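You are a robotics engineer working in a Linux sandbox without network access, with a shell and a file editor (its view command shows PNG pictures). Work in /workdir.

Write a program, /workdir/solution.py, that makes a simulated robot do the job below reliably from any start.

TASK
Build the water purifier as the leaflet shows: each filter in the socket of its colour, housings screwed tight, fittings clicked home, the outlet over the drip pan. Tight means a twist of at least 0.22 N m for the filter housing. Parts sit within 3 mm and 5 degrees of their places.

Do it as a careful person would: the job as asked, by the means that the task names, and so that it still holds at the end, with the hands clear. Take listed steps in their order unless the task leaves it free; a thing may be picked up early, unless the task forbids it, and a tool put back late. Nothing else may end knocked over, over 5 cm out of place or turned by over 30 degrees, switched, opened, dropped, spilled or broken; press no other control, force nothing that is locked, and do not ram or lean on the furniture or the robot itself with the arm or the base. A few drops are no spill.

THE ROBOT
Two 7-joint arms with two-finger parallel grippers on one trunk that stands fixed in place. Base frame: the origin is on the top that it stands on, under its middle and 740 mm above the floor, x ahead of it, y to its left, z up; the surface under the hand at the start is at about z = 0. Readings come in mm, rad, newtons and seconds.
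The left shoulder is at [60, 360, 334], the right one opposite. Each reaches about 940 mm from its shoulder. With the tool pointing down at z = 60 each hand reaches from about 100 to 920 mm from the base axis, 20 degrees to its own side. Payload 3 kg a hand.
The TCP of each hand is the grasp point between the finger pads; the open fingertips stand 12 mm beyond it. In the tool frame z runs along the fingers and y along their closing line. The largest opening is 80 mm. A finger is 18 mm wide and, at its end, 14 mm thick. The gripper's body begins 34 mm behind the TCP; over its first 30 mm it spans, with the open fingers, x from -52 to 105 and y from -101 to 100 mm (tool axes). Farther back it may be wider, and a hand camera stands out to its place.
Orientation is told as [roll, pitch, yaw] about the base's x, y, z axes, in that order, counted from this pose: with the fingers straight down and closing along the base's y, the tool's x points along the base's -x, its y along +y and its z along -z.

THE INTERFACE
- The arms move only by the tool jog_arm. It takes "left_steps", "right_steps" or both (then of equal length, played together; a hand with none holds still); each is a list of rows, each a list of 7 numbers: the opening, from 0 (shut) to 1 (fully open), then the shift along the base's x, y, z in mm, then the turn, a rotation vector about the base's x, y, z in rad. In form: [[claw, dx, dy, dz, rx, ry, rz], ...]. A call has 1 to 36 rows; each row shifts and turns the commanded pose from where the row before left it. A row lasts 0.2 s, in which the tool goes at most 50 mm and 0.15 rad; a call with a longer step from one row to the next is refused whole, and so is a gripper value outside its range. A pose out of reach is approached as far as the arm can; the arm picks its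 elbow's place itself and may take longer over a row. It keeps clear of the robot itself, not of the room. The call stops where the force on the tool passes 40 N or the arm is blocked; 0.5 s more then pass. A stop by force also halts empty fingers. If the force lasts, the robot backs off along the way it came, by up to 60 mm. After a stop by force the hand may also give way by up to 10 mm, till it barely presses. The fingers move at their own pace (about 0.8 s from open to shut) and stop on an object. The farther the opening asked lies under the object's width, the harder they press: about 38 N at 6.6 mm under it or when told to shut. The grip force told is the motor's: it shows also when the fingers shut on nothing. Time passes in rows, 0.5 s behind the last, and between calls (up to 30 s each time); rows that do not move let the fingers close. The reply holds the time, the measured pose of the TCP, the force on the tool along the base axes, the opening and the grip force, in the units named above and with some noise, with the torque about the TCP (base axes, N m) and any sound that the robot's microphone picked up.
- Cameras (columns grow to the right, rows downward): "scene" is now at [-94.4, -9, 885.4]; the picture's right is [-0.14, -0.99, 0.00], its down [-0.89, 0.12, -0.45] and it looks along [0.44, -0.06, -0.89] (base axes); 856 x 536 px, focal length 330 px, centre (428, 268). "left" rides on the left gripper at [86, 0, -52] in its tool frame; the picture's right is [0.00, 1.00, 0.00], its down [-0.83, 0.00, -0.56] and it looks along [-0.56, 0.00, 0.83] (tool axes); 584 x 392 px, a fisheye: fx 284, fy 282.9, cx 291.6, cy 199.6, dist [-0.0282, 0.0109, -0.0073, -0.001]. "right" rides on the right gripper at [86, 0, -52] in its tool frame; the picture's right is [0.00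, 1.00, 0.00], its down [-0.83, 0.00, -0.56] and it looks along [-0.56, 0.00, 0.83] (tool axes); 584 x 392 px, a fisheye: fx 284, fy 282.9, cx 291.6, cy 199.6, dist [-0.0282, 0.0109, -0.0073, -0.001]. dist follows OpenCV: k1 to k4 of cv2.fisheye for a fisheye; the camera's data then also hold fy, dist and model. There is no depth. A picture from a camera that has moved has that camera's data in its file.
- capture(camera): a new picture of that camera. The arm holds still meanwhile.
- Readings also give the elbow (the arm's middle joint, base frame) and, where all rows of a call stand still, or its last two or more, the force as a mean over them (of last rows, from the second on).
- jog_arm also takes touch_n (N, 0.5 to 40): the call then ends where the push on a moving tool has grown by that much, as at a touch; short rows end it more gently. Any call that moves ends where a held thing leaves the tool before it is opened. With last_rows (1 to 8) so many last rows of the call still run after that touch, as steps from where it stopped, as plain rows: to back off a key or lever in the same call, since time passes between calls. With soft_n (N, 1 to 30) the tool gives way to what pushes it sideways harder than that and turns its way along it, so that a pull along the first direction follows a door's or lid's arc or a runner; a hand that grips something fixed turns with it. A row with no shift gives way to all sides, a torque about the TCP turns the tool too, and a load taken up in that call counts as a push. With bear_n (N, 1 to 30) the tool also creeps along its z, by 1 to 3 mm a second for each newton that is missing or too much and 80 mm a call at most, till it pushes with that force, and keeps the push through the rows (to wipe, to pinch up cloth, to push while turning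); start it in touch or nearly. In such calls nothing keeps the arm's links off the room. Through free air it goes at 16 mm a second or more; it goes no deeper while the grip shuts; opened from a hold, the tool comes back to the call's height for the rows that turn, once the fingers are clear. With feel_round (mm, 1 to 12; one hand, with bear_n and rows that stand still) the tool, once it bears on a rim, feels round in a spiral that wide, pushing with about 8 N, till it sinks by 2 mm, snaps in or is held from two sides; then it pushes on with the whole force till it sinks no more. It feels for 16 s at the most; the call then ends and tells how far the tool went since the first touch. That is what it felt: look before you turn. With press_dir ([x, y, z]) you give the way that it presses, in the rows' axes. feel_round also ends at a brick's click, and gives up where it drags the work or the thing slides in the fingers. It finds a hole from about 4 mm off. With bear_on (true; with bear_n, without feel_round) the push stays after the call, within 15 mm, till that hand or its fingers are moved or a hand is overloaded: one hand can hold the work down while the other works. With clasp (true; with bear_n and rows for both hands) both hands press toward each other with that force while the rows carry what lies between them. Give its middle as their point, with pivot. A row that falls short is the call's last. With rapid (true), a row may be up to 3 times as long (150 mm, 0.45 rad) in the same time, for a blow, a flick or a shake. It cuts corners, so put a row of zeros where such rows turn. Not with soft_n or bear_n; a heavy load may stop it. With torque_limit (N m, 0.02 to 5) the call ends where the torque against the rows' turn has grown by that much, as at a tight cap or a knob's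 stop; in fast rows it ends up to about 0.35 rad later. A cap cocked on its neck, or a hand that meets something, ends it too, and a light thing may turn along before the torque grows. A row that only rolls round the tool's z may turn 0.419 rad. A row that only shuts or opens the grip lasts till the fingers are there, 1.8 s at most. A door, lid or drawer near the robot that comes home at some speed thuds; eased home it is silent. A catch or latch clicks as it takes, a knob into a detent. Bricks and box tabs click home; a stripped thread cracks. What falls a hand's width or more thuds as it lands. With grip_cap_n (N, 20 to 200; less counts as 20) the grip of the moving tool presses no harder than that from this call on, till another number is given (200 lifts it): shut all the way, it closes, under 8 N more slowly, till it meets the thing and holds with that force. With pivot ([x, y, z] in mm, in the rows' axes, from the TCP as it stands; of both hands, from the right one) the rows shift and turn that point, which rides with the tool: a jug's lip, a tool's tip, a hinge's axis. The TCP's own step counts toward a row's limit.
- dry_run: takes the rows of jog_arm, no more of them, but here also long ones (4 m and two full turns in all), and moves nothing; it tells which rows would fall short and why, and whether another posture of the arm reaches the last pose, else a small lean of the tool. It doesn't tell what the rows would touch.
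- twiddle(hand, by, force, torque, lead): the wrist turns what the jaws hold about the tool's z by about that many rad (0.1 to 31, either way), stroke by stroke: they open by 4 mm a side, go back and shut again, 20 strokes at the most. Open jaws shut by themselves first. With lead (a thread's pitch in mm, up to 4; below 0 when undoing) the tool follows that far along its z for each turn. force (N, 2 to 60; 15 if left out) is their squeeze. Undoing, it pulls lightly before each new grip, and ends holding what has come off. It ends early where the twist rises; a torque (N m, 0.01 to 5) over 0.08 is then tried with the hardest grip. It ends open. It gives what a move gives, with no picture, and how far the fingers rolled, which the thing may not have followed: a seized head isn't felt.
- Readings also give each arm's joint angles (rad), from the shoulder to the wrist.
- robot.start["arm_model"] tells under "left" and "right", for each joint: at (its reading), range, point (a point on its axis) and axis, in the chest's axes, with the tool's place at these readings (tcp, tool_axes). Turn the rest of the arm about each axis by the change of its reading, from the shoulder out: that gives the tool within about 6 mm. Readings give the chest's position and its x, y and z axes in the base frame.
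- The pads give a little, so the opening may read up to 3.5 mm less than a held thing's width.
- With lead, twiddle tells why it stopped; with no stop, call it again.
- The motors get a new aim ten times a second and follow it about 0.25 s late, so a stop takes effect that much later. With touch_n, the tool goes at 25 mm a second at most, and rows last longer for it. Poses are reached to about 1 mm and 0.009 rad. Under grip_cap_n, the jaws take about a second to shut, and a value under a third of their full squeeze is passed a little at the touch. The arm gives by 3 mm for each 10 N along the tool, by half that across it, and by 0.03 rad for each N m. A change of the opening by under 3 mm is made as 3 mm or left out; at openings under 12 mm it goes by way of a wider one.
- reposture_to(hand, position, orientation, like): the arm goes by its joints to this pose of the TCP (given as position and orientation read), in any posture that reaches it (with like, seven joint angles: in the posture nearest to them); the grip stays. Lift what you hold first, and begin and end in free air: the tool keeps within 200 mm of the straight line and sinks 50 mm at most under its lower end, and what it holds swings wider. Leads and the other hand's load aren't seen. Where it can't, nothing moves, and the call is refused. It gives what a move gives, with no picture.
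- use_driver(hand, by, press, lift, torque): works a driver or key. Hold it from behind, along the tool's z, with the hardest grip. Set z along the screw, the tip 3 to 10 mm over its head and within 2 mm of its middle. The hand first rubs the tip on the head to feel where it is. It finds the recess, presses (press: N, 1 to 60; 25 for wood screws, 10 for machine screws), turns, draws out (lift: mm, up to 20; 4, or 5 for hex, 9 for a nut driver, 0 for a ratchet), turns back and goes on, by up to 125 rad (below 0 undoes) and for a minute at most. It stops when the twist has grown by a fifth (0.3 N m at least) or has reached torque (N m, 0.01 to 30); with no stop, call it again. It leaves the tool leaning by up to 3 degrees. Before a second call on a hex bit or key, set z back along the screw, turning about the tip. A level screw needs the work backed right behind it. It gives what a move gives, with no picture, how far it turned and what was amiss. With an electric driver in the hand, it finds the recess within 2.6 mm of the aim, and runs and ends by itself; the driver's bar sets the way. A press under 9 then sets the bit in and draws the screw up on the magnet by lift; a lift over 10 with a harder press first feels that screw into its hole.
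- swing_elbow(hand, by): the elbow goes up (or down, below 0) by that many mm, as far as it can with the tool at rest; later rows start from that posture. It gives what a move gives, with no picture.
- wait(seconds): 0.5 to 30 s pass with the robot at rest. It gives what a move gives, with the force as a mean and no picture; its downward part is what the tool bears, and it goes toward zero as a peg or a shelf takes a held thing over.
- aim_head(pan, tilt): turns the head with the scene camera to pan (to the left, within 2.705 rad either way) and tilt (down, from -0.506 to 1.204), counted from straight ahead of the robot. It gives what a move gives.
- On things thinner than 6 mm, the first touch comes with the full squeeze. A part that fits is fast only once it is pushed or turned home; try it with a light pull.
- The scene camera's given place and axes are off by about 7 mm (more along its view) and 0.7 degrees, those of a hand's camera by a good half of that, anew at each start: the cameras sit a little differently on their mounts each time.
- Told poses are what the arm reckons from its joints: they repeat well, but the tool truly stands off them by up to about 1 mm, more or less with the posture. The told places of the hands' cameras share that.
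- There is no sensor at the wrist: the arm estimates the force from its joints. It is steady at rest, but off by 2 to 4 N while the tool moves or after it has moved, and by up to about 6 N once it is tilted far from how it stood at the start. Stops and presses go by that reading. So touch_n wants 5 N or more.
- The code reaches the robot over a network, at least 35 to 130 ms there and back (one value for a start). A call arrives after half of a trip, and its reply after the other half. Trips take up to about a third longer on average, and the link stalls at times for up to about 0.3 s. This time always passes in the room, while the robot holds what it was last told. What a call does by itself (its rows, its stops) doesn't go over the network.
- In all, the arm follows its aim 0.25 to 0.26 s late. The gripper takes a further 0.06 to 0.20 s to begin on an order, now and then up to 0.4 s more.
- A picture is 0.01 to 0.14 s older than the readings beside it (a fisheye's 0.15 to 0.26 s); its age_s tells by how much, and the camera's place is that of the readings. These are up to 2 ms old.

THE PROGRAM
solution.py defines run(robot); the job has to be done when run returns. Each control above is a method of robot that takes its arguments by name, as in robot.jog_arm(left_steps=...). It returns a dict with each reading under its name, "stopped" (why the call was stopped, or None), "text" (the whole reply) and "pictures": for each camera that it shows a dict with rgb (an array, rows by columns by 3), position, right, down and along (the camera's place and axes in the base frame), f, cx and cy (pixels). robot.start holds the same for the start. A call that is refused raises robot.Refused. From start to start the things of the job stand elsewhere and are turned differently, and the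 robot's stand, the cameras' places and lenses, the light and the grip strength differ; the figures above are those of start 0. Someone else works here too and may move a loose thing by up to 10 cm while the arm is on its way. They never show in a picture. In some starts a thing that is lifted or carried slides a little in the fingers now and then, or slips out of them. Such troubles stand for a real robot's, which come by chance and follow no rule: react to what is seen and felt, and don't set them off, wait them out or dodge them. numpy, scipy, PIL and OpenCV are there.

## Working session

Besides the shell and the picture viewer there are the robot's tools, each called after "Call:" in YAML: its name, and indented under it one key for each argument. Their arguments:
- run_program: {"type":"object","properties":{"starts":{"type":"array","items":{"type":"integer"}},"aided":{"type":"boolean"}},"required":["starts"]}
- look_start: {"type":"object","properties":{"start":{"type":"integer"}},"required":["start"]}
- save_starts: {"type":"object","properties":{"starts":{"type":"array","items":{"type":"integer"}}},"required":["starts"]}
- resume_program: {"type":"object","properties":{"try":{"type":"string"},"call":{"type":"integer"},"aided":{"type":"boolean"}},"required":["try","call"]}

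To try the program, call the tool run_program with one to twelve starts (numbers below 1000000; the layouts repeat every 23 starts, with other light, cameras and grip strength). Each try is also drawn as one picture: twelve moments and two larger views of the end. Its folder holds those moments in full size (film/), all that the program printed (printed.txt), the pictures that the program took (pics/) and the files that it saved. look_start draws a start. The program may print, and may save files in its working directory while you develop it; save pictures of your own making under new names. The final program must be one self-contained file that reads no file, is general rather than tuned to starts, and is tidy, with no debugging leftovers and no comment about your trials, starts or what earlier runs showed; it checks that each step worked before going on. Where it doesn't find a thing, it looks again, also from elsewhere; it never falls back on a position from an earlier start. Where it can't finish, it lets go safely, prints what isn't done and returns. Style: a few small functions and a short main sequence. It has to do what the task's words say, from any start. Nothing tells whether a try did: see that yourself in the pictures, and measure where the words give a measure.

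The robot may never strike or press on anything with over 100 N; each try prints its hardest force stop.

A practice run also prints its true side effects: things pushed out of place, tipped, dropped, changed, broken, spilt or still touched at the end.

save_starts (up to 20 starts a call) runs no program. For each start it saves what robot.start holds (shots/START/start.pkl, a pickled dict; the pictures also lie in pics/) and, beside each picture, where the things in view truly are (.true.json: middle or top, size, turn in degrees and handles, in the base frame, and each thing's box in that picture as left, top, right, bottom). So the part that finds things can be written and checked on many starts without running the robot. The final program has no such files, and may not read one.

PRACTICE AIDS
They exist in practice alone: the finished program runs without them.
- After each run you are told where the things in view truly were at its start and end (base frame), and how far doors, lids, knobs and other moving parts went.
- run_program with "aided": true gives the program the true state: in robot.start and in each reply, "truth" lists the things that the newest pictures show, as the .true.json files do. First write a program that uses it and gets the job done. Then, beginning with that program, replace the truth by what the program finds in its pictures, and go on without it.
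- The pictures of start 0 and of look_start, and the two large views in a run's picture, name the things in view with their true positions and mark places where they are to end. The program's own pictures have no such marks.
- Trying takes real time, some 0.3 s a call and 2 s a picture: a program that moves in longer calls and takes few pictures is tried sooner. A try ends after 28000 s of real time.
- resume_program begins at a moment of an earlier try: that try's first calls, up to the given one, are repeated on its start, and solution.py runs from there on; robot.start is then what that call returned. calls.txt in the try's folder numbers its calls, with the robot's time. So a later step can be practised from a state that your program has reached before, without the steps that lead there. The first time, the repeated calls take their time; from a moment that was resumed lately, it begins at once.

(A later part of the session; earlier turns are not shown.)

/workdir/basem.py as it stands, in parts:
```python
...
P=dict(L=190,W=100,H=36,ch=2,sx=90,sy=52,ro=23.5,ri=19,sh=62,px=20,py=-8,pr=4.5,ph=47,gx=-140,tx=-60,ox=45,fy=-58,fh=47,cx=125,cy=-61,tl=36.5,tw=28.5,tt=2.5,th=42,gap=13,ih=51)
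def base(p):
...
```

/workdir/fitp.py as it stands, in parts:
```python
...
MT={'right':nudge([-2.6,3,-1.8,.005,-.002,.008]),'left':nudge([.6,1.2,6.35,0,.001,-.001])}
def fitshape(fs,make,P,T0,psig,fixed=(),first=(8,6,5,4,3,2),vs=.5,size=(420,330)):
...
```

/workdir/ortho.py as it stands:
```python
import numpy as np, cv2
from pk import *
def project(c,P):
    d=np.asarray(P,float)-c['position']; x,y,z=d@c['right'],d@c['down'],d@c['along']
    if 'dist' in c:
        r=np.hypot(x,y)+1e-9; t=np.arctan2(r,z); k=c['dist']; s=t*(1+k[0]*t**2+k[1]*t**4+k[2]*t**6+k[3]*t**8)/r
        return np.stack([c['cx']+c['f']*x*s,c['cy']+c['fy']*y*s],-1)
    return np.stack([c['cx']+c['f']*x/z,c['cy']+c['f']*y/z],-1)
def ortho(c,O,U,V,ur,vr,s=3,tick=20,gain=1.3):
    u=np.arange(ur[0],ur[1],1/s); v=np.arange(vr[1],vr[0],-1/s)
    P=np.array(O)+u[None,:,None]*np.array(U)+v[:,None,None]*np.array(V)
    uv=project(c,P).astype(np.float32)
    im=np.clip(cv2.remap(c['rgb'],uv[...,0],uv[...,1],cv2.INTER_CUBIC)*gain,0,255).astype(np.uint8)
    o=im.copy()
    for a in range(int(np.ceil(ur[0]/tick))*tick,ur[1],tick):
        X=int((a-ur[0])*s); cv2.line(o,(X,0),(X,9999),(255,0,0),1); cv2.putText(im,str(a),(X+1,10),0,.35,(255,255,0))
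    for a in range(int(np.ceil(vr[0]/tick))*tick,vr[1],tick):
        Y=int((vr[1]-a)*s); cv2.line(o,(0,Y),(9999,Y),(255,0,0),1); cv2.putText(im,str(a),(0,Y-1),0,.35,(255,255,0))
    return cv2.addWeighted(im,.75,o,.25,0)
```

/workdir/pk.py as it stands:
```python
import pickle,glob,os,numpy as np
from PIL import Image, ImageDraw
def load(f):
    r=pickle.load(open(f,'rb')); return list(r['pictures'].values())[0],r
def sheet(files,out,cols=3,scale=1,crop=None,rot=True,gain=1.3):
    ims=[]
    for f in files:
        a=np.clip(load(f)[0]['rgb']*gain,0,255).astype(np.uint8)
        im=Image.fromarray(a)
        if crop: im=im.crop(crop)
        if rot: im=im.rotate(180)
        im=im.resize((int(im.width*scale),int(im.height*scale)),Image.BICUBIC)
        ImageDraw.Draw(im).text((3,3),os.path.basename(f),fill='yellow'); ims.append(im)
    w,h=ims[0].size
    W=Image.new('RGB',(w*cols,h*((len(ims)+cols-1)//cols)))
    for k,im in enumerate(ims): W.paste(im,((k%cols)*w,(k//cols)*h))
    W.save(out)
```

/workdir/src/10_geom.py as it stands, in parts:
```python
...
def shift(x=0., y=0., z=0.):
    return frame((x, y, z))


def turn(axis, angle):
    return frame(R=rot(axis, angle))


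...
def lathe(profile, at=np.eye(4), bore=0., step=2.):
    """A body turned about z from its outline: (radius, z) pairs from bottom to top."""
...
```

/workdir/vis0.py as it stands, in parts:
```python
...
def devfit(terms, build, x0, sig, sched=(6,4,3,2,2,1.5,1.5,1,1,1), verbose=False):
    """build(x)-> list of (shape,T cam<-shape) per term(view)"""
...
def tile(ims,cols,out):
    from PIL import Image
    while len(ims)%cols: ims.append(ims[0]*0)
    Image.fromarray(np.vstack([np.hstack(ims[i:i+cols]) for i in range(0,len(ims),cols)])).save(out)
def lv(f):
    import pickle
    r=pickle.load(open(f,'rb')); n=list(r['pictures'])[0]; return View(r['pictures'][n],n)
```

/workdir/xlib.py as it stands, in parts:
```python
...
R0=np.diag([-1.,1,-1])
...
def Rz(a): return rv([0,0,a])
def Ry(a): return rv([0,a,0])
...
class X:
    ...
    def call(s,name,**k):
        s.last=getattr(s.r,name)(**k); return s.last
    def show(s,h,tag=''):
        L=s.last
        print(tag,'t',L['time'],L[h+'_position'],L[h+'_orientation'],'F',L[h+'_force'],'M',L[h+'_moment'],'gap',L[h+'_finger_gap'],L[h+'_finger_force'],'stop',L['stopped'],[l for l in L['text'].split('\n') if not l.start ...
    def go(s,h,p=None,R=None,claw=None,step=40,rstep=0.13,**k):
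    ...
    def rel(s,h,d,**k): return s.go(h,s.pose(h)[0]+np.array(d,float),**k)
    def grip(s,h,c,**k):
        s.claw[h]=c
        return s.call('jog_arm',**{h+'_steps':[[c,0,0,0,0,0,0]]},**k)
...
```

Call:
run_program:
  starts: [0]
  aided: true

```text
start 0: the program ran to its end; ended at 70 s after 68 calls; force stops 1, the hardest at 40 N; side effects: none; picture: runs/009_start0/film.png
truly, at the start (base frame, mm): purifier base middle [335.0, -150.0, 31.0], turned -90.0 degrees; gasket middle [222.0, 152.0, 4.0], turned 126.0 degrees; sediment filter middle [475.0, -150.0, 48.0], turned -61.0 degrees; gasket middle [162.0, -126.0, 4.0], turned -73.0 degrees; carbon filter middle [407.0, 145.0, 48.0], turned -2.0 degrees; gasket middle [123.0, -27.0, 4.0], turned 76.0 degrees; membrane filter middle [368.0, 82.0, 48.0], turned -120.0 degrees; gasket middle [143.0, -585.0, 4.0], turned 117.0 degrees; mineral filter middle [503.0, -351.0, 48.0], turned 84.0 degrees; drip pan middle [412.0, -464.0, 9.0], turned 74.0 degrees; drip grid middle [491.0, 84.0, 10.0], turned -29.0 degrees; filter housing middle [458.0, 217.0, 29.0], turned -17.0 degrees; filter housing middle [535.0, -479.0, 29.0], turned 6.0 degrees; filter housing middle [589.0, 202.0, 29.0], turned -70.0 degrees; filter housing middle [293.0, -397.0, 29.0], turned -3.0 degrees; pressure gauge middle [176.0, -374.0, 13.0], turned -160.0 degrees
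truly, at the end (base frame, mm): purifier base middle [335.0, -150.0, 31.0], turned -90.0 degrees; gasket middle [222.0, 152.0, 4.0], turned 126.0 degrees; sediment filter middle [475.0, -150.0, 48.0], turned -61.0 degrees; gasket middle [384.0, -105.0, 59.0], turned -167.0 degrees; carbon filter middle [407.0, 145.0, 48.0], turned -2.0 degrees; gasket middle [389.0, -282.0, 59.0], turned -49.0 degrees; membrane filter middle [368.0, 82.0, 48.0], turned -120.0 degrees; gasket middle [143.0, -585.0, 4.0], turned 117.0 degrees; mineral filter middle [503.0, -351.0, 48.0], turned 84.0 degrees; drip pan middle [412.0, -464.0, 9.0], turned 74.0 degrees; drip grid middle [491.0, 84.0, 10.0], turned -29.0 degrees; filter housing middle [458.0, 217.0, 29.0], turned -17.0 degrees; filter housing middle [535.0, -479.0, 29.0], turned 6.0 degrees; filter housing middle [589.0, 202.0, 29.0], turned -70.0 degrees; filter housing middle [293.0, -397.0, 29.0], turned -3.0 degrees; pressure gauge middle [176.0, -374.0, 13.0], turned -160.0 degrees
gasket [384.0, -105.0, 59.0] [57.0, 57.0, 8.0] -167.0 26 [40.0, 77.0]
STOP stopped in row 1 (right hand): the force on the tool changed by as much as was asked; the commanded pose now lies on the row's line, as far along as the tool got
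press t 43.6 [387.1, -193.0, 52.6] [0.0, 0.004, 0.007] F [0.7, 2.3, 0.9] M [-0.27, 0.18, 0.04] g 51.7 0.0 ['stops so far: 1, the hardest at 40 N', "stopped in row 1 (right hand): the force on the tool changed by as much as was asked; the commanded pose now lies on the row's line, as far along as the tool got"]
  truth gasket [384.0, -105.0, 59.0] [57.0, 57.0, 8.0] -167.0 27 [40.0, 78.0]
down t 53.8 [123.2, -26.7, 12.7] [0.002, -0.005, 2.195] F [0.4, 1.6, 1.9] M [-0.07, 0.16, 0.05] g 79.8 0.0 ['stops so far: 1, the hardest at 40 N']
grip40 t 55.0 [123.2, -26.9, 12.8] [0.002, -0.005, 2.195] F [0.5, 1.8, 2.3] M [-0.04, 0.17, 0.05] g 39.9 1.3 ['stops so far: 1, the hardest at 40 N']
grip0 t 56.4 [123.1, -26.9, 12.8] [0.001, -0.005, 2.197] F [0.4, 1.6, 1.9] M [-0.08, 0.17, 0.07] g 25.2 38.4 ['stops so far: 1, the hardest at 40 N']
lift t 57.2 [123.1, -27.4, 52.4] [0.001, -0.004, 2.197] F [-0.3, 1.5, -0.6] M [-0.13, 0.17, -0.02] g 25.2 38.0 ['stops so far: 1, the hardest at 40 N']
  truth gasket [123.0, -26.0, 44.0] [57.0, 57.0, 8.0] 74.0 0 [40.0, 48.0]
  truth gasket [387.0, -285.0, 76.0] [57.0, 57.0, 8.0] -52.0 0 [72.0, 80.0]
STOP stopped in row 1 (right hand): the force on the tool changed by as much as was asked; the commanded pose now lies on the row's line, as far along as the tool got
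place t 64.0 [387.2, -284.5, 74.8] [0.002, -0.002, 0.003] F [-0.8, 2.1, -0.7] M [-0.17, -0.04, -0.02] g 25.2 38.1 ['stops so far: 1, the hardest at 40 N', "stopped in row 1 (right hand): the force on the tool changed by as much as was asked; the commanded pose now lies on the row's line, as far along as the tool got"]
  truth gasket [388.0, -285.0, 66.0] [57.0, 57.0, 8.0] -52.0 0 [62.0, 70.0]
STOP stopped in row 1 (right hand): the force on the tool changed by as much as was asked; the commanded pose now lies on the row's line, as far along as the tool got
press t 65.2 [387.3, -284.5, 74.6] [0.002, 0.0, -0.005] F [-1.3, 2.9, -0.8] M [-0.24, -0.25, 0.0] g 25.2 38.3 ['stops so far: 1, the hardest at 40 N', "stopped in row 1 (right hand): the force on the tool changed by as much as was asked; the commanded pose now lies on the row's line, as far along as the tool got"]
  truth gasket [389.0, -282.0, 59.0] [57.0, 57.0, 8.0] -49.0 31 [36.0, 81.0]
```

```bash
cd /workdir; sed -i 's/^def _show(s,h,tag=.*/&/; s/ex=\[l for l in L\[.text.\].split(.\\n.) if not l.startswith((/ex=[l[:150] for l in L["text"].split("\\n") if not l.startswith(("stops so far","stopped in row",/; s/print(.STOP.,r\[.stopped.\])/print("STOP",r["stopped"][:90])/' xlib.py; head -24 runs/009_start0/printed.txt | cut -c1-230; python3 -c "
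from pk import *
d='runs/009_start0/'
sheet([d+f'g{a}{k}.pkl' for a in 'abc' for k in (1,2,3,4)],'v/a.png',4,1.3,(132,130,452,392))
"
```

```text
down t 12.2 [161.7, -126.2, 13.0] [-0.002, -0.002, 1.571] F [-1.4, 0.6, -0.2] M [-0.04, 0.02, 0.04] g 79.9 0.1 
grip56 t 13.2 [161.7, -126.2, 13.0] [-0.002, -0.002, 1.571] F [-1.0, 0.8, -0.9] M [-0.04, 0.04, 0.06] g 56.2 1.4 
grip54 t 14.2 [161.7, -126.2, 13.0] [0.0, -0.002, 1.571] F [-1.2, 0.7, 0.1] M [-0.05, 0.07, 0.08] g 53.6 1.7 
lift t 15.1 [161.7, -126.1, 52.6] [-0.002, -0.002, 1.571] F [1.8, 1.5, -0.1] M [-0.17, 0.16, -0.02] g 53.4 0.3 
  truth gasket [161.0, -126.0, 39.0] [57.0, 57.0, 8.0] -74.0 0 [35.0, 43.0]
  truth gasket [387.0, -105.0, 71.0] [57.0, 57.0, 8.0] -164.0 0 [67.0, 75.0]
STOP stopped in row 1 (right hand): the force on the tool changed by as much as was asked; the commanded pose now lies on the row's line, as far along as the tool got
place t 22.7 [386.5, -105.8, 66.1] [0.002, 0.002, -0.003] F [-1.0, 1.4, 0.1] M [-0.08, -0.08, -0.01] g 55.5 8.4 ["stopped in row 1 (right hand): the force on the tool changed by as much as was asked; the commanded pose now lies on
  truth gasket [384.0, -106.0, 62.0] [57.0, 57.0, 8.0] -168.0 25 [45.0, 79.0]
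STOP stopped in row 1 (right hand): the force on the tool changed by as much as was asked; the commanded pose now lies on the row's line, as far along as the tool got
press t 24.1 [387.1, -105.1, 64.2] [0.002, 0.002, -0.003] F [-0.1, 1.8, -0.5] M [-0.18, 0.01, -0.05] g 55.7 9.4 ["stopped in row 1 (right hand): the force on the tool changed by as much as was asked; the commanded pose now lies on
  truth gasket [384.0, -105.0, 59.0] [57.0, 57.0, 8.0] -167.0 26 [41.0, 78.0]
NOIK [ 143 -585  200]
down t 32.6 [303.6, -269.9, 154.8] [0.0, -0.002, -0.412] F [-0.8, 1.4, -1.9] M [-0.01, 0.01, -0.09] g 79.8 0.1 ['right hand out of reach, approached as far as the arm can: row 1 (row 1: joint 4 at its end (1 is at the shoulder); s
grip52 t 33.8 [303.6, -269.9, 154.7] [0.0, -0.002, -0.412] F [-0.8, 1.4, -1.9] M [-0.02, 0.0, -0.09] g 51.7 0.0 
lift t 34.6 [303.5, -269.7, 194.4] [0.0, -0.005, -0.412] F [-0.4, 3.0, -1.8] M [-0.31, -0.07, 0.07] g 51.7 0.0 
  truth gasket [143.0, -585.0, 4.0] [57.0, 57.0, 8.0] 117.0 0 [0.0, 8.0]
  truth gasket [384.0, -105.0, 59.0] [57.0, 57.0, 8.0] -167.0 26 [41.0, 78.0]
STOP stopped in row 1 (right hand): the force on the tool passed its limit at 40 N (the readings are from after the stop); the commanded pose is now the measured one
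place t 41.5 [387.0, -192.7, 73.9] [0.0, 0.003, 0.005] F [1.0, 0.8, 1.4] M [-0.35, 0.14, 0.01] g 51.8 0.8 ['stops so far: 1, the hardest at 40 N', 'stopped in row 1 (right hand): the force on the tool passed its limit at 40 N (the
  truth gasket [384.0, -105.0, 59.0] [57.0, 57.0, 8.0] -167.0 26 [40.0, 77.0]
STOP stopped in row 1 (right hand): the force on the tool changed by as much as was asked; the commanded pose now lies on the row's line, as far along as the tool got
press t 43.6 [387.1, -193.0, 52.6] [0.0, 0.004, 0.007] F [0.7, 2.3, 0.9] M [-0.27, 0.18, 0.04] g 51.7 0.0 ['stops so far: 1, the hardest at 40 N', "stopped in row 1 (right hand): the force on the tool changed by as much as was ask
  truth gasket [384.0, -105.0, 59.0] [57.0, 57.0, 8.0] -167.0 27 [40.0, 78.0]
```

View /workdir/v/a.png

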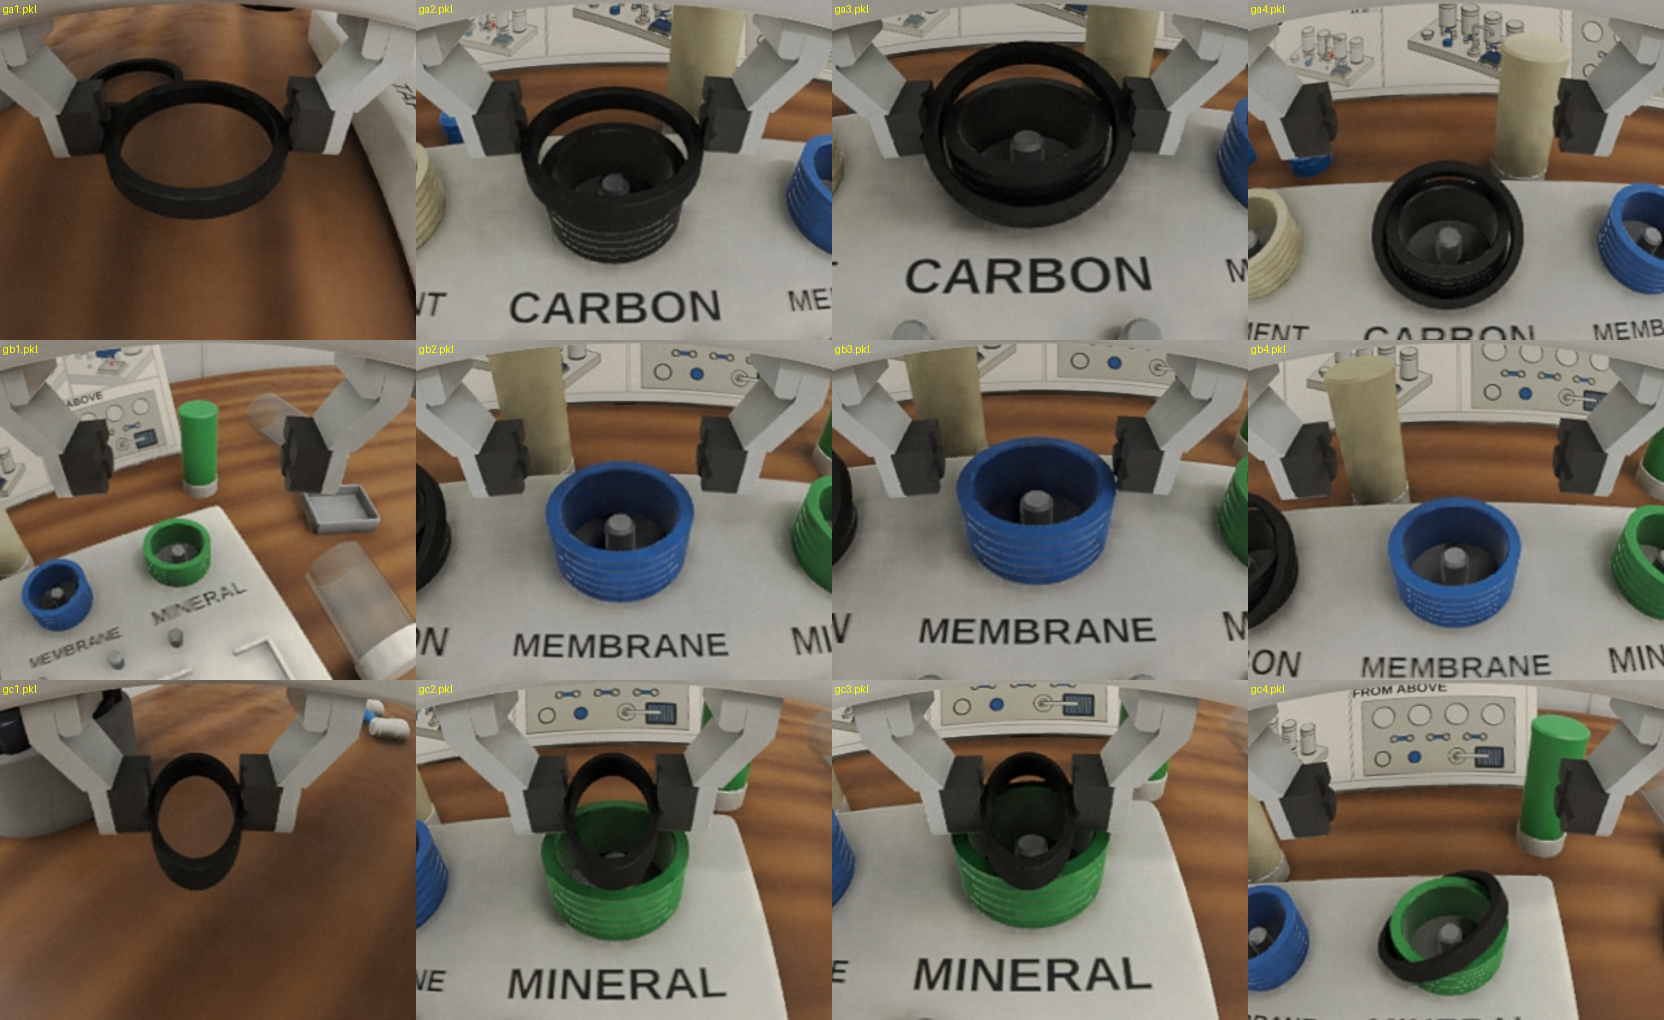

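```bash
cd /workdir
cat > fp3.py <<'E'
from fitp import *
from basem import base,P
import pickle
P.update(H=37.5,ch=3.8,ro=23,ri=18.7,tl=36.3,tw=28.3,tt=2.8,th=42.9,gap=14,ih=50.5); S=base(P)
d='runs/009_start0/'
def ring(ro,ri,H): return [lathe([(ro,0),(ro,H)],bore=ri,step=2.07)]
I=fitshape([d+'ga0.pkl'],ring,dict(ro=28.5,ri=24,H=8),shift(162,-126),[3,3,2,0,0,0],('ro',),size=(560,420))
I+=fitshape([d+'gc0.pkl'],ring,dict(ro=28.5,ri=24,H=8),shift(123,-27),[3,3,2,0,0,0],('ro',),size=(560,420))
for n,z in(('ga2',67),('gb2',67),('gc2',67)):
    v=lv(d+n+'.pkl'); Tb=shift(335,-150)@turn(2,-np.pi/2+.004)
    x,_=devfit([v],lambda x:[(S,inv(v.told@MT['right'])@shift(*x[:3])@Tb@turn(2,x[3]))],np.zeros(4),[2,2,2,.01],(4,3,2,2,1.5,1,1)); print(n,x)
tile(I,2,'v/a.png')
from PIL import Image
a=Image.fromarray(np.clip(lv('runs/005_start0/leaf_-150_215.pkl').rgb*2.2,0,255).astype(np.uint8)).crop((120,250,230,350)).rotate(180).resize((462,420),Image.BICUBIC)
o=Image.new('RGB',(1590,421)); o.paste(Image.open('v/a.png'),(0,0)); o.paste(a,(1125,0)); o.save('v/a.png')
E
python3 fp3.py
```

```text
[-0.03  0.27  0.3   0.    0.    0.   -0.    0.  ] {'ro': 28.5, 'ri': 23.86, 'H': 6.11}
pose [[1.0, 0.0, 0.0, 161.974], [0.0, 1.0, 0.0, -125.727], [0.0, 0.0, 1.0, 0.296]]
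[-1.71 -0.04 -1.92  0.    0.    0.   -0.    0.  ] {'ro': 28.5, 'ri': 24.03, 'H': 6.68}
pose [[1.0, 0.0, 0.0, 121.29], [0.0, 1.0, 0.0, -27.036], [0.0, 0.0, 1.0, -1.922]]
ga2 [ 0.88  0.6   0.9  -0.  ]
gb2 [ 0.54  0.71  1.16 -0.  ]
gc2 [ 0.52  0.24  1.28 -0.  ]
```

View /workdir/v/a.png

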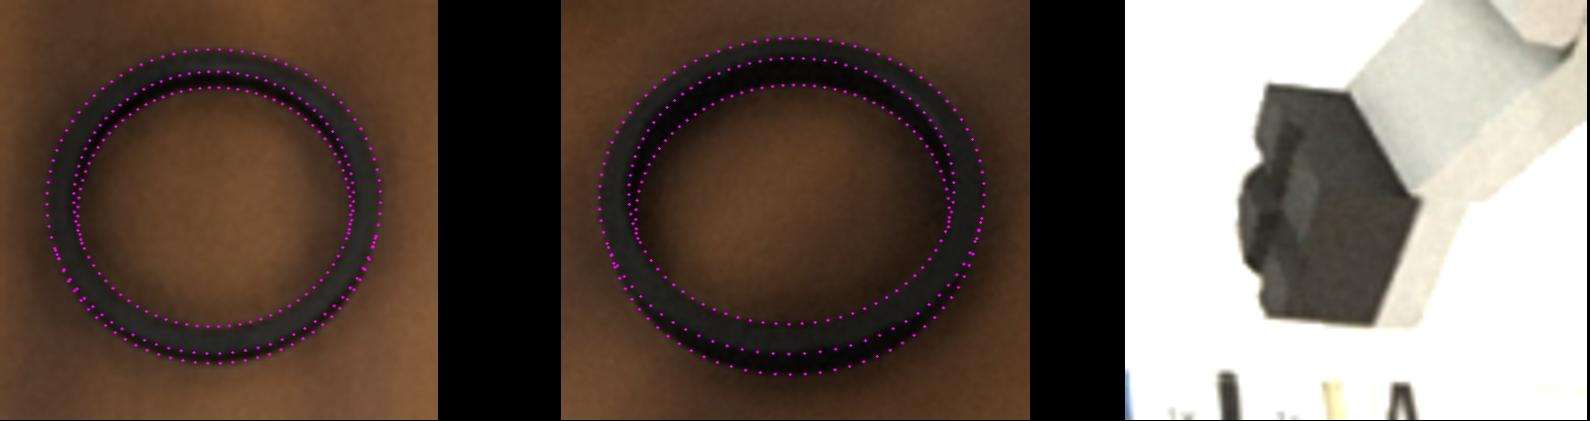

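```bash
cd /workdir; cat > solution.py <<'E'
import sys; sys.path.insert(0,'/workdir')
from xlib import *
def run(robot):
    x=X(robot); x.verbose=False
    x.jump('left',[350,450,400],R0)
    h='right'
    def gasket(h,p,yaw,s,tag,off=(0,0)):
        R=Rz(yaw)@R0; p=np.array(p)-R[:2,1]*25.4
        x.jump(h,[*p,200],R); x.go(h,[*p,70],R,claw=.25); x.go(h,[*p,16],R,touch_n=8); x.show(h,'down')
        x.grip(h,0,grip_cap_n=20); x.show(h,f'grip')
        x.rel(h,[0,0,40]); x.show(h,'lift'); x.snap(h,tag+'1'); x.truth('gasket',p,h)
        s0=s; s=np.add(s,off)+(.6,.5-25.4)
        x.rel(h,[0,0,150]); x.jump(h,[*s,200],R0); x.go(h,[*s,88],R0); x.go(h,[*s,86],R0); x.snap(h,tag+'2'); x.truth('gasket',s0,h)
        x.go(h,[*s,73],R0,touch_n=6,step=2); x.show(h,'place'); x.snap(h,tag+'3');x.truth('gasket',s0,h)
        x.grip(h,.2); x.rel(h,[0,0,50]); x.snap(h,tag+'4'); x.truth('gasket',s0,h); x.go(h,[*s,200],claw=1)
    gasket(h,(162,-126),np.pi/2,(387,-285),'ga')
    gasket(h,(123,-27),2.2,(387,-195),'gb',(0,-1.5))
    s=(387.6,-284.5)
    x.jump(h,[503,-351,220],R0); x.go(h,[503,-351,82],R0); x.grip(h,0,grip_cap_n=200); x.show(h,'filter grip'); x.rel(h,[0,0,100]); x.snap(h,'f1')
    x.go(h,[*s,182],R0); x.go(h,[*s,155],R0); x.snap(h,'f2'); x.go(h,[*s,110],R0,touch_n=8,step=5); x.show(h,'touch'); x.truth('mineral',s,h)
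    x.go(h,[*s,105],R0,touch_n=30,step=2); x.show(h,'push'); x.truth('mineral',s,h); x.snap(h,'f3')
    x.rel(h,[0,0,5],touch_n=5,step=1); x.show(h,'pull');x.truth('mineral',s,h)
    x.grip(h,1); x.rel(h,[0,0,100]); x.truth('mineral',s,h)
    # housing, cap toward -x
    a=np.radians(6); u=-np.array([np.cos(a),np.sin(a),0]); c=np.array([535,-479,28.5])+u*20
    R=Rz(a)@Ry(-np.radians(35))@R0
    x.jump(h,c-R[:,2]*150,R); x.go(h,c,R,touch_n=10); x.grip(h,0); x.show(h,'housing grip'); x.rel(h,[0,0,150]); x.snap(h,'h1'); x.truth('housing',c,h)
    R=Rz(np.pi/2)@Ry(np.radians(55))@R0
    R=Ry(np.radians(55))@R0
    R=Rz(-2.0)@R
    x.jump(h,[*s,260],R); x.go(h,[*s,220],R); x.snap(h,'h2'); x.truth('housing',s,h)
    x.go(h,[*s,145],R,touch_n=10); x.show(h,'above'); x.go(h,[*s,110],R,touch_n=8,step=3); x.show(h,'touch'); x.snap(h,'h3'); x.truth('housing',s,h)
    x.grip(h,.9); x.rel(h,-R[:,2]*60); x.rel(h,[0,0,80]); x.snap(h,'h4'); x.truth('housing',s,h)
    x.jump(h,[*s,240],R0); t=x.truth('housing',s,h); z=t['foot_top_z'][1]-10
    x.go(h,[*s,z],R0,touch_n=10); x.show(h,'regrip')
    x.call('twiddle',hand=h,by=25,force=25,torque=.35,lead=3); x.show(h,'twiddle'); x.truth('housing',s,h); x.snap(h,'h5')
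E
```

```text
(no output)
```

Call:
run_program:
  starts: [0]
  aided: true

```text
start 0: the program ran to its end; ended at 165 s after 86 calls; force stops 1, the hardest at 40 N; side effects: purifier housing4 on the floor; picture: runs/010_start0/film.png
truly, at the start (base frame, mm): purifier base middle [335.0, -150.0, 31.0], turned -90.0 degrees; gasket middle [222.0, 152.0, 4.0], turned 126.0 degrees; sediment filter middle [475.0, -150.0, 48.0], turned -61.0 degrees; gasket middle [162.0, -126.0, 4.0], turned -73.0 degrees; carbon filter middle [407.0, 145.0, 48.0], turned -2.0 degrees; gasket middle [123.0, -27.0, 4.0], turned 76.0 degrees; membrane filter middle [368.0, 82.0, 48.0], turned -120.0 degrees; gasket middle [143.0, -585.0, 4.0], turned 117.0 degrees; mineral filter middle [503.0, -351.0, 48.0], turned 84.0 degrees; drip pan middle [412.0, -464.0, 9.0], turned 74.0 degrees; drip grid middle [491.0, 84.0, 10.0], turned -29.0 degrees; filter housing middle [458.0, 217.0, 29.0], turned -17.0 degrees; filter housing middle [535.0, -479.0, 29.0], turned 6.0 degrees; filter housing middle [589.0, 202.0, 29.0], turned -70.0 degrees; filter housing middle [293.0, -397.0, 29.0], turned -3.0 degrees; pressure gauge middle [176.0, -374.0, 13.0], turned -160.0 degrees
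truly, at the end (base frame, mm): purifier base middle [335.0, -150.0, 31.0], turned -90.0 degrees; gasket middle [222.0, 152.0, 4.0], turned 126.0 degrees; sediment filter middle [475.0, -150.0, 48.0], turned -61.0 degrees; gasket middle [107.0, -130.0, 4.0], turned -66.0 degrees; carbon filter middle [407.0, 145.0, 48.0], turned -2.0 degrees; gasket middle [386.0, -195.0, 44.0], turned -52.0 degrees; membrane filter middle [368.0, 82.0, 48.0], turned -120.0 degrees; gasket middle [143.0, -585.0, 4.0], turned 117.0 degrees; mineral filter middle [387.0, -285.0, 88.0], turned 171.0 degrees; drip pan middle [416.0, -473.0, 9.0], turned 72.0 degrees; drip grid middle [491.0, 84.0, 10.0], turned -29.0 degrees; filter housing middle [458.0, 217.0, 29.0], turned -17.0 degrees; filter housing middle [395.0, -404.0, 29.0], turned -80.0 degrees; filter housing middle [589.0, 202.0, 29.0], turned -70.0 degrees; filter housing middle [228.0, -1558.0, -711.0], turned 72.0 degrees; pressure gauge middle [176.0, -374.0, 13.0], turned -160.0 degrees
as was asked; the 
touch t 55.8 [386.8, -284.5, 121.7] [-0.002, 0.005, -0.002] F [-0.9, 0.0, 1.7] M [-0.06, 0.01, 0.05] g 34.2 37.8 
  truth mineral filter [388.0, -285.0, 88.0] [36.0, 36.0, 96.0] 84.0 1 [40.0, 136.0]
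STOP stopped in row 7 (right hand): the force on the tool changed by as much as was asked; the 
push t 57.9 [387.7, -284.7, 121.9] [-0.002, -0.003, -0.003] F [1.5, -0.2, 0.3] M [-0.14, -0.1, 0.07] g 34.2 37.9 
  truth mineral filter [388.0, -285.0, 88.0] [36.0, 36.0, 96.0] 84.0 2 [40.0, 137.0]
STOP stopped in row 5 (right hand): the force on the tool changed by as much as was asked; the 
pull t 60.0 [387.7, -284.5, 125.8] [-0.002, -0.003, -0.003] F [0.3, 1.1, -2.3] M [-0.24, -0.03, -0.04] g 34.2 38.0 
  truth mineral filter [388.0, -285.0, 92.0] [36.0, 36.0, 96.0] 84.0 2 [44.0, 141.0]
  truth mineral filter [388.0, -285.0, 92.0] [36.0, 36.0, 96.0] 84.0 2 [44.0, 141.0]
STOP stopped in row 4 (right hand): the force on the tool changed by as much as was asked; the 
housing grip t 75.0 [511.7, -481.2, 33.1] [0.004, -0.613, 0.101] F [0.1, 0.9, 0.8] M [-0.08, 0.16, -0.02] g 56.2 37.9 
  truth filter housing [537.0, -480.0, 178.0] [58.0, 58.0, 101.0] -84.0 90 [145.0, 212.0]
REFUSED [ 388. -284.  260.] it found no way there; nothing moved
  truth filter housing [383.0, -292.0, 198.0] [58.0, 58.0, 101.0] -127.0 26 [138.0, 258.0]
STOP stopped in row 2 (right hand): the force on the tool changed by as much as was asked; the 
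above t 84.0 [386.8, -285.1, 176.5] [-0.004, 0.958, -2.007] F [-2.2, 1.2, 2.5] M [-0.4, 0.05, -0.19] g 56.0 37.7 
STOP stopped in row 2 (right hand): the force on the tool changed by as much as was asked; the 
touch t 85.0 [387.1, -284.8, 176.9] [-0.004, 0.96, -2.006] F [-1.7, 1.7, 1.1] M [-0.33, 0.03, -0.28] g 56.0 37.3 
  truth filter housing [380.0, -302.0, 164.0] [58.0, 58.0, 101.0] -132.0 49 [105.0, 222.0]
  truth filter housing [395.0, -404.0, 29.0] [58.0, 58.0, 101.0] -80.0 89 [-13.0, 70.0]
  truth filter housing [395.0, -404.0, 29.0] [58.0, 58.0, 101.0] -80.0 89 [-13.0, 70.0]
STOP stopped in row 5 (right hand): the force on the tool changed by as much as was asked; the 
regrip t 97.3 [387.6, -285.1, 104.5] [0.002, -0.003, -0.002] F [-1.1, 1.0, -1.2] M [-0.14, 0.01, 0.13] g 72.0 0.0 
twiddle t 165.0 [386.2, -284.3, 102.8] [-0.012, -0.002, -1.587] F [0.0, 2.2, -3.2] M [-0.24, 0.17, -0.09] g 52.0 0.0 ['fingers rolled: 17.279', 'strokes: 7']
  truth filter housing [395.0, -404.0, 29.0] [58.0, 58.0, 101.0] -80.0 89 [-13.0, 70.0]
```

```bash
cd /workdir; head -24 runs/010_start0/printed.txt | cut -c1-200; python3 -c "
from pk import *
d='runs/010_start0/'
sheet([d+f'{a}.pkl' for a in 'ga1 ga2 ga3 ga4 gb1 gb2 gb3 gb4 f1 f3 h1 h2'.split()],'v/a.png',4,1.1,(112,110,472,392))
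"
```

```text
down t 9.1 [186.9, -125.7, 15.9] [0.003, -0.003, 1.566] F [-1.0, 1.6, -1.7] M [-0.21, -0.15, 0.14] g 20.5 0.0 
grip t 10.4 [186.8, -125.7, 15.8] [0.004, -0.004, 1.573] F [-0.6, 1.7, -1.6] M [-0.2, -0.11, 0.08] g 0.0 10.2 
lift t 11.2 [186.8, -125.7, 56.1] [0.004, -0.004, 1.573] F [-0.4, 1.6, -2.5] M [-0.21, 0.04, -0.05] g 0.0 11.1 
  truth gasket [107.0, -130.0, 4.0] [57.0, 57.0, 8.0] -66.0 0 [0.0, 8.0]
  truth gasket [107.0, -130.0, 4.0] [57.0, 57.0, 8.0] -66.0 0 [0.0, 8.0]
STOP stopped in row 7 (right hand): the force on the tool passed its limit at 40 N (the reading
place t 19.7 [388.4, -309.7, 76.8] [0.0, -0.005, 0.0] F [1.1, 0.9, 1.2] M [-0.16, 0.09, 0.01] g 0.0 0.0 
  truth gasket [107.0, -130.0, 4.0] [57.0, 57.0, 8.0] -66.0 0 [0.0, 8.0]
  truth gasket [107.0, -130.0, 4.0] [57.0, 57.0, 8.0] -66.0 0 [0.0, 8.0]
down t 30.5 [143.5, -11.8, 16.5] [-0.002, 0.005, 2.203] F [-1.1, 0.4, -0.4] M [-0.04, -0.01, 0.09] g 19.9 0.0 
grip t 32.6 [143.5, -11.8, 16.4] [-0.002, 0.003, 2.203] F [-1.1, 0.5, -0.3] M [-0.04, 0.0, 0.09] g 4.8 19.7 
lift t 33.4 [143.7, -11.6, 56.3] [-0.002, 0.003, 2.203] F [-0.5, 1.8, -2.3] M [-0.17, -0.09, -0.07] g 4.8 19.6 
  truth gasket [123.0, -26.0, 44.0] [57.0, 57.0, 8.0] 76.0 0 [40.0, 48.0]
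  truth gasket [388.0, -196.0, 74.0] [57.0, 57.0, 8.0] -51.0 0 [70.0, 79.0]
STOP stopped in row 7 (right hand): the force on the tool changed by as much as was asked; the 
place t 42.0 [387.2, -221.5, 74.5] [-0.002, 0.0, 0.002] F [-0.9, 1.9, 2.6] M [-0.35, -0.01, 0.08] g 5.0 19.8 
  truth gasket [388.0, -196.0, 64.0] [57.0, 57.0, 8.0] -50.0 4 [57.0, 71.0]
  truth gasket [386.0, -195.0, 44.0] [57.0, 57.0, 8.0] -52.0 0 [40.0, 48.0]
filter grip t 49.9 [502.2, -350.5, 81.8] [0.0, -0.002, -0.003] F [0.7, 1.7, 0.1] M [-0.06, 0.13, -0.02] g 34.2 38.0 
STOP stopped in row 9 (right hand): the force on the tool changed by as much as was asked; the 
touch t 55.8 [386.8, -284.5, 121.7] [-0.002, 0.005, -0.002] F [-0.9, 0.0, 1.7] M [-0.06, 0.01, 0.05] g 34.2 37.8 
  truth mineral filter [388.0, -285.0, 88.0] [36.0, 36.0, 96.0] 84.0 1 [40.0, 136.0]
STOP stopped in row 7 (right hand): the force on the tool changed by as much as was asked; the 
push t 57.9 [387.7, -284.7, 121.9] [-0.002, -0.003, -0.003] F [1.5, -0.2, 0.3] M [-0.14, -0.1, 0.07] g 34.2 37.9 
```

View /workdir/v/a.png

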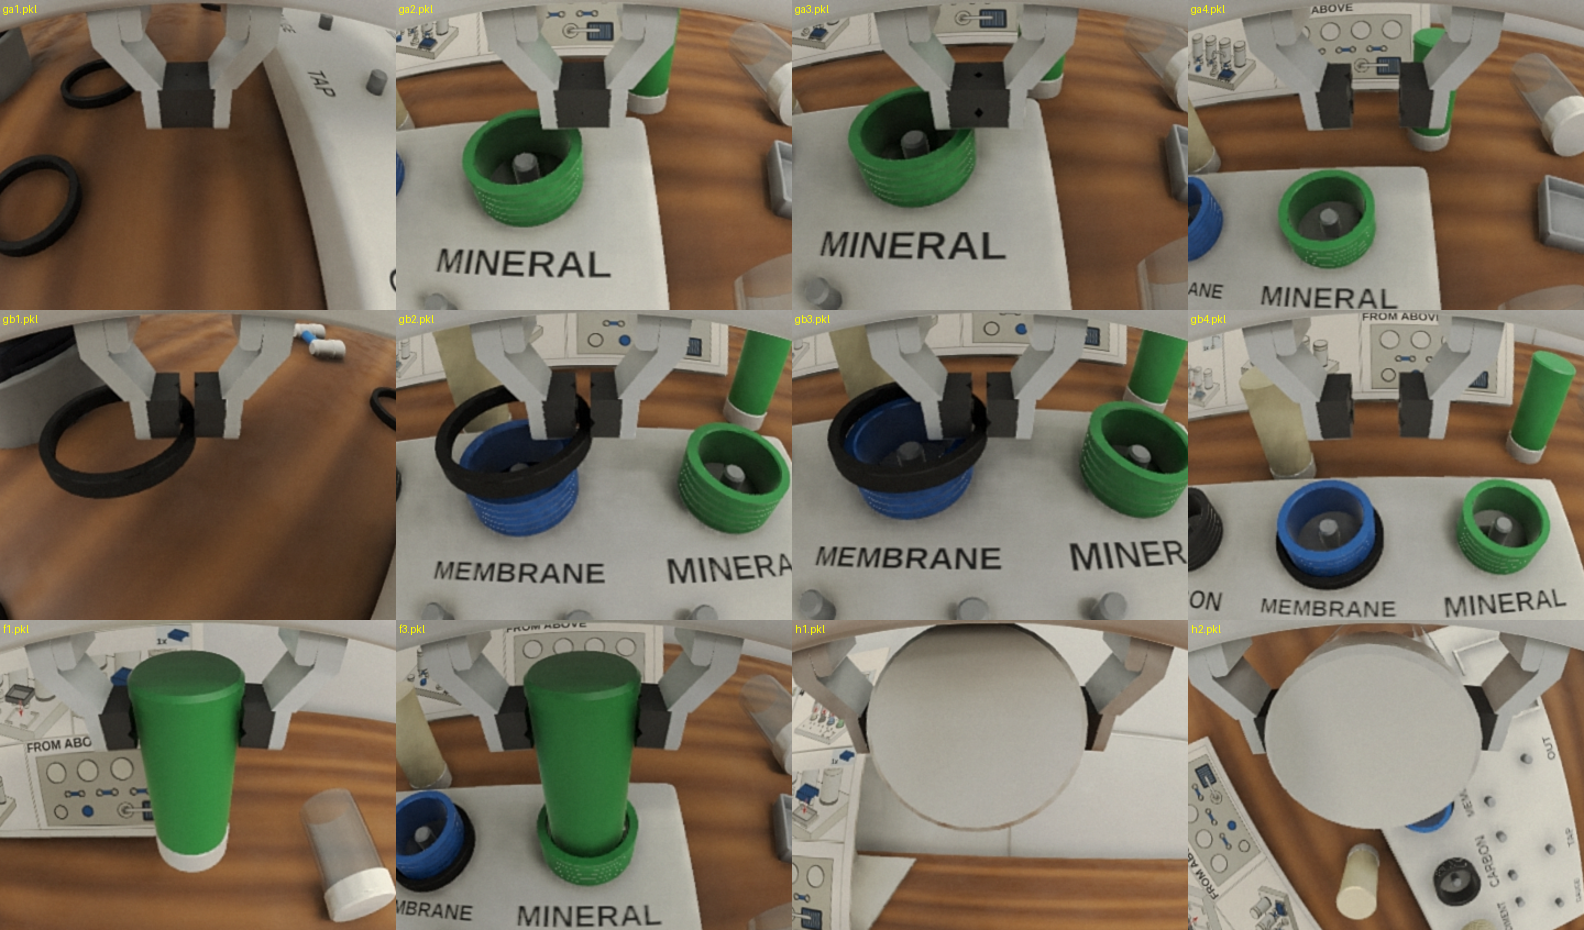

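```bash
cd /workdir
cat > room.py <<'E'
from ortho import *
import pickle
ims=[]
for s in(0,2,7,17,21,14):
    c=pickle.load(open(f'shots/{s}/start.pkl','rb'))['pictures']['scene']
    ims.append(ortho(c,[0,0,0],[0,-1,0],[1,0,0],(-1100,1000),(-200,1000),.27,100,1.1))
a=np.vstack([np.hstack(ims[:3]),np.hstack(ims[3:])])
ims=[]
for s in(0,2,17):
    c=pickle.load(open(f'shots/{s}/start.pkl','rb'))['pictures']['scene']
    ims.append(ortho(c,[0,0,-740],[0,-1,0],[1,0,0],(-1100,1000),(-700,500),.27,100,1.1))
Image.fromarray(np.vstack([a,np.hstack(ims)])).save('v/a.png')
d='runs/007_start0/'
b=[ortho(load(d+'post_a.pkl')[0],[0,0,0],[.5,.86,0],[0,0,1],(-150,150),(-20,480),1.2,50),ortho(load(d+'post_b.pkl')[0],[0,0,0],[-.5,.86,0],[0,0,1],(-150,150),(-20,480),1.2,50),ortho(load(d+'base_l.pkl')[0],[0,0,0],[1,0,0],[0,0,1],(-150,150),(-20,480),1.2,50),ortho(load(d+'shut.pkl')[0],[0,50,0],[1,0,0],[0,0,1],(450,850),(-20,480),1.2,50)]
Image.fromarray(np.hstack(b)).save('v/b.png')
def ray(c,u,v):
    if 'dist' in c:
        p=cv2.fisheye.undistortPoints(np.array([[[u,v]]],float),np.array([[c['f'],0,c['cx']],[0,c['fy'],c['cy']],[0,0,1]]),c['dist'])[0,0]
    else: p=((u-c['cx'])/c['f'],(v-c['cy'])/c['f'])
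    d=c['right']*p[0]+c['down']*p[1]+c['along']; return c['position'],d/np.linalg.norm(d)
def tri(R):
    A=sum(np.eye(3)-np.outer(d,d) for o,d in R); return np.linalg.solve(A,sum((np.eye(3)-np.outer(d,d))@o for o,d in R))
sc=pickle.load(open('shots/0/start.pkl','rb'))['pictures']['scene']
L=lambda n:load('runs/004_start0/'+n+'.pkl')[0]
F=lambda u,v:(583-u,391-v)
print('TL',tri([ray(sc,362,109),ray(L('leaf_-50_230'),*F(188,125)),ray(L('leaf_-150_230'),*F(113,516-392)),ray(L('leaf_-250_230'),*F(59,923-784))]))
print('TR',tri([ray(sc,510,95),ray(L('leaf_-50_230'),*F(519,142)),ray(L('leaf_-150_230'),*F(464,522-392)),ray(L('leaf_-250_230'),*F(390,910-784))]))
print('BL',tri([ray(sc,378,209),ray(L('leaf_-50_50'),*F(1336-1168,240)),ray(L('leaf_-150_50'),*F(1255-1168,626-392))]))
print('BR',tri([ray(sc,503,196),ray(L('leaf_-250_50'),*F(1578-1168,1022-784)),ray(L('leaf_-150_50'),*F(1660-1168,622-392))]))
E
python3 room.py
cat > solution.py <<'E'
import time,os
def run(robot):
    t=time.time(); print('start',t%10000,os.getpid(),os.getcwd())
    for i in range(3): robot.wait(seconds=10)
    print('waited',time.time()-t); t=time.time()
    for i in range(3): robot.capture(camera='left')
    print('cap',time.time()-t); t=time.time()
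    for i in range(3): robot.jog_arm(left_steps=[[1,0,0,3,0,0,0]]*18+[[1,0,0,-3,0,0,0]]*18)
    print('jog',time.time()-t, time.time()%10000)
E
```

```text
TL [721.9117577   61.6511328  266.66916179]
TR [ 729.40692983 -358.86867748  259.92237587]
BL [5.73189745e+02 6.37451578e+01 5.01592671e-01]
BR [ 572.46082094 -354.8445218     3.07479634]
```

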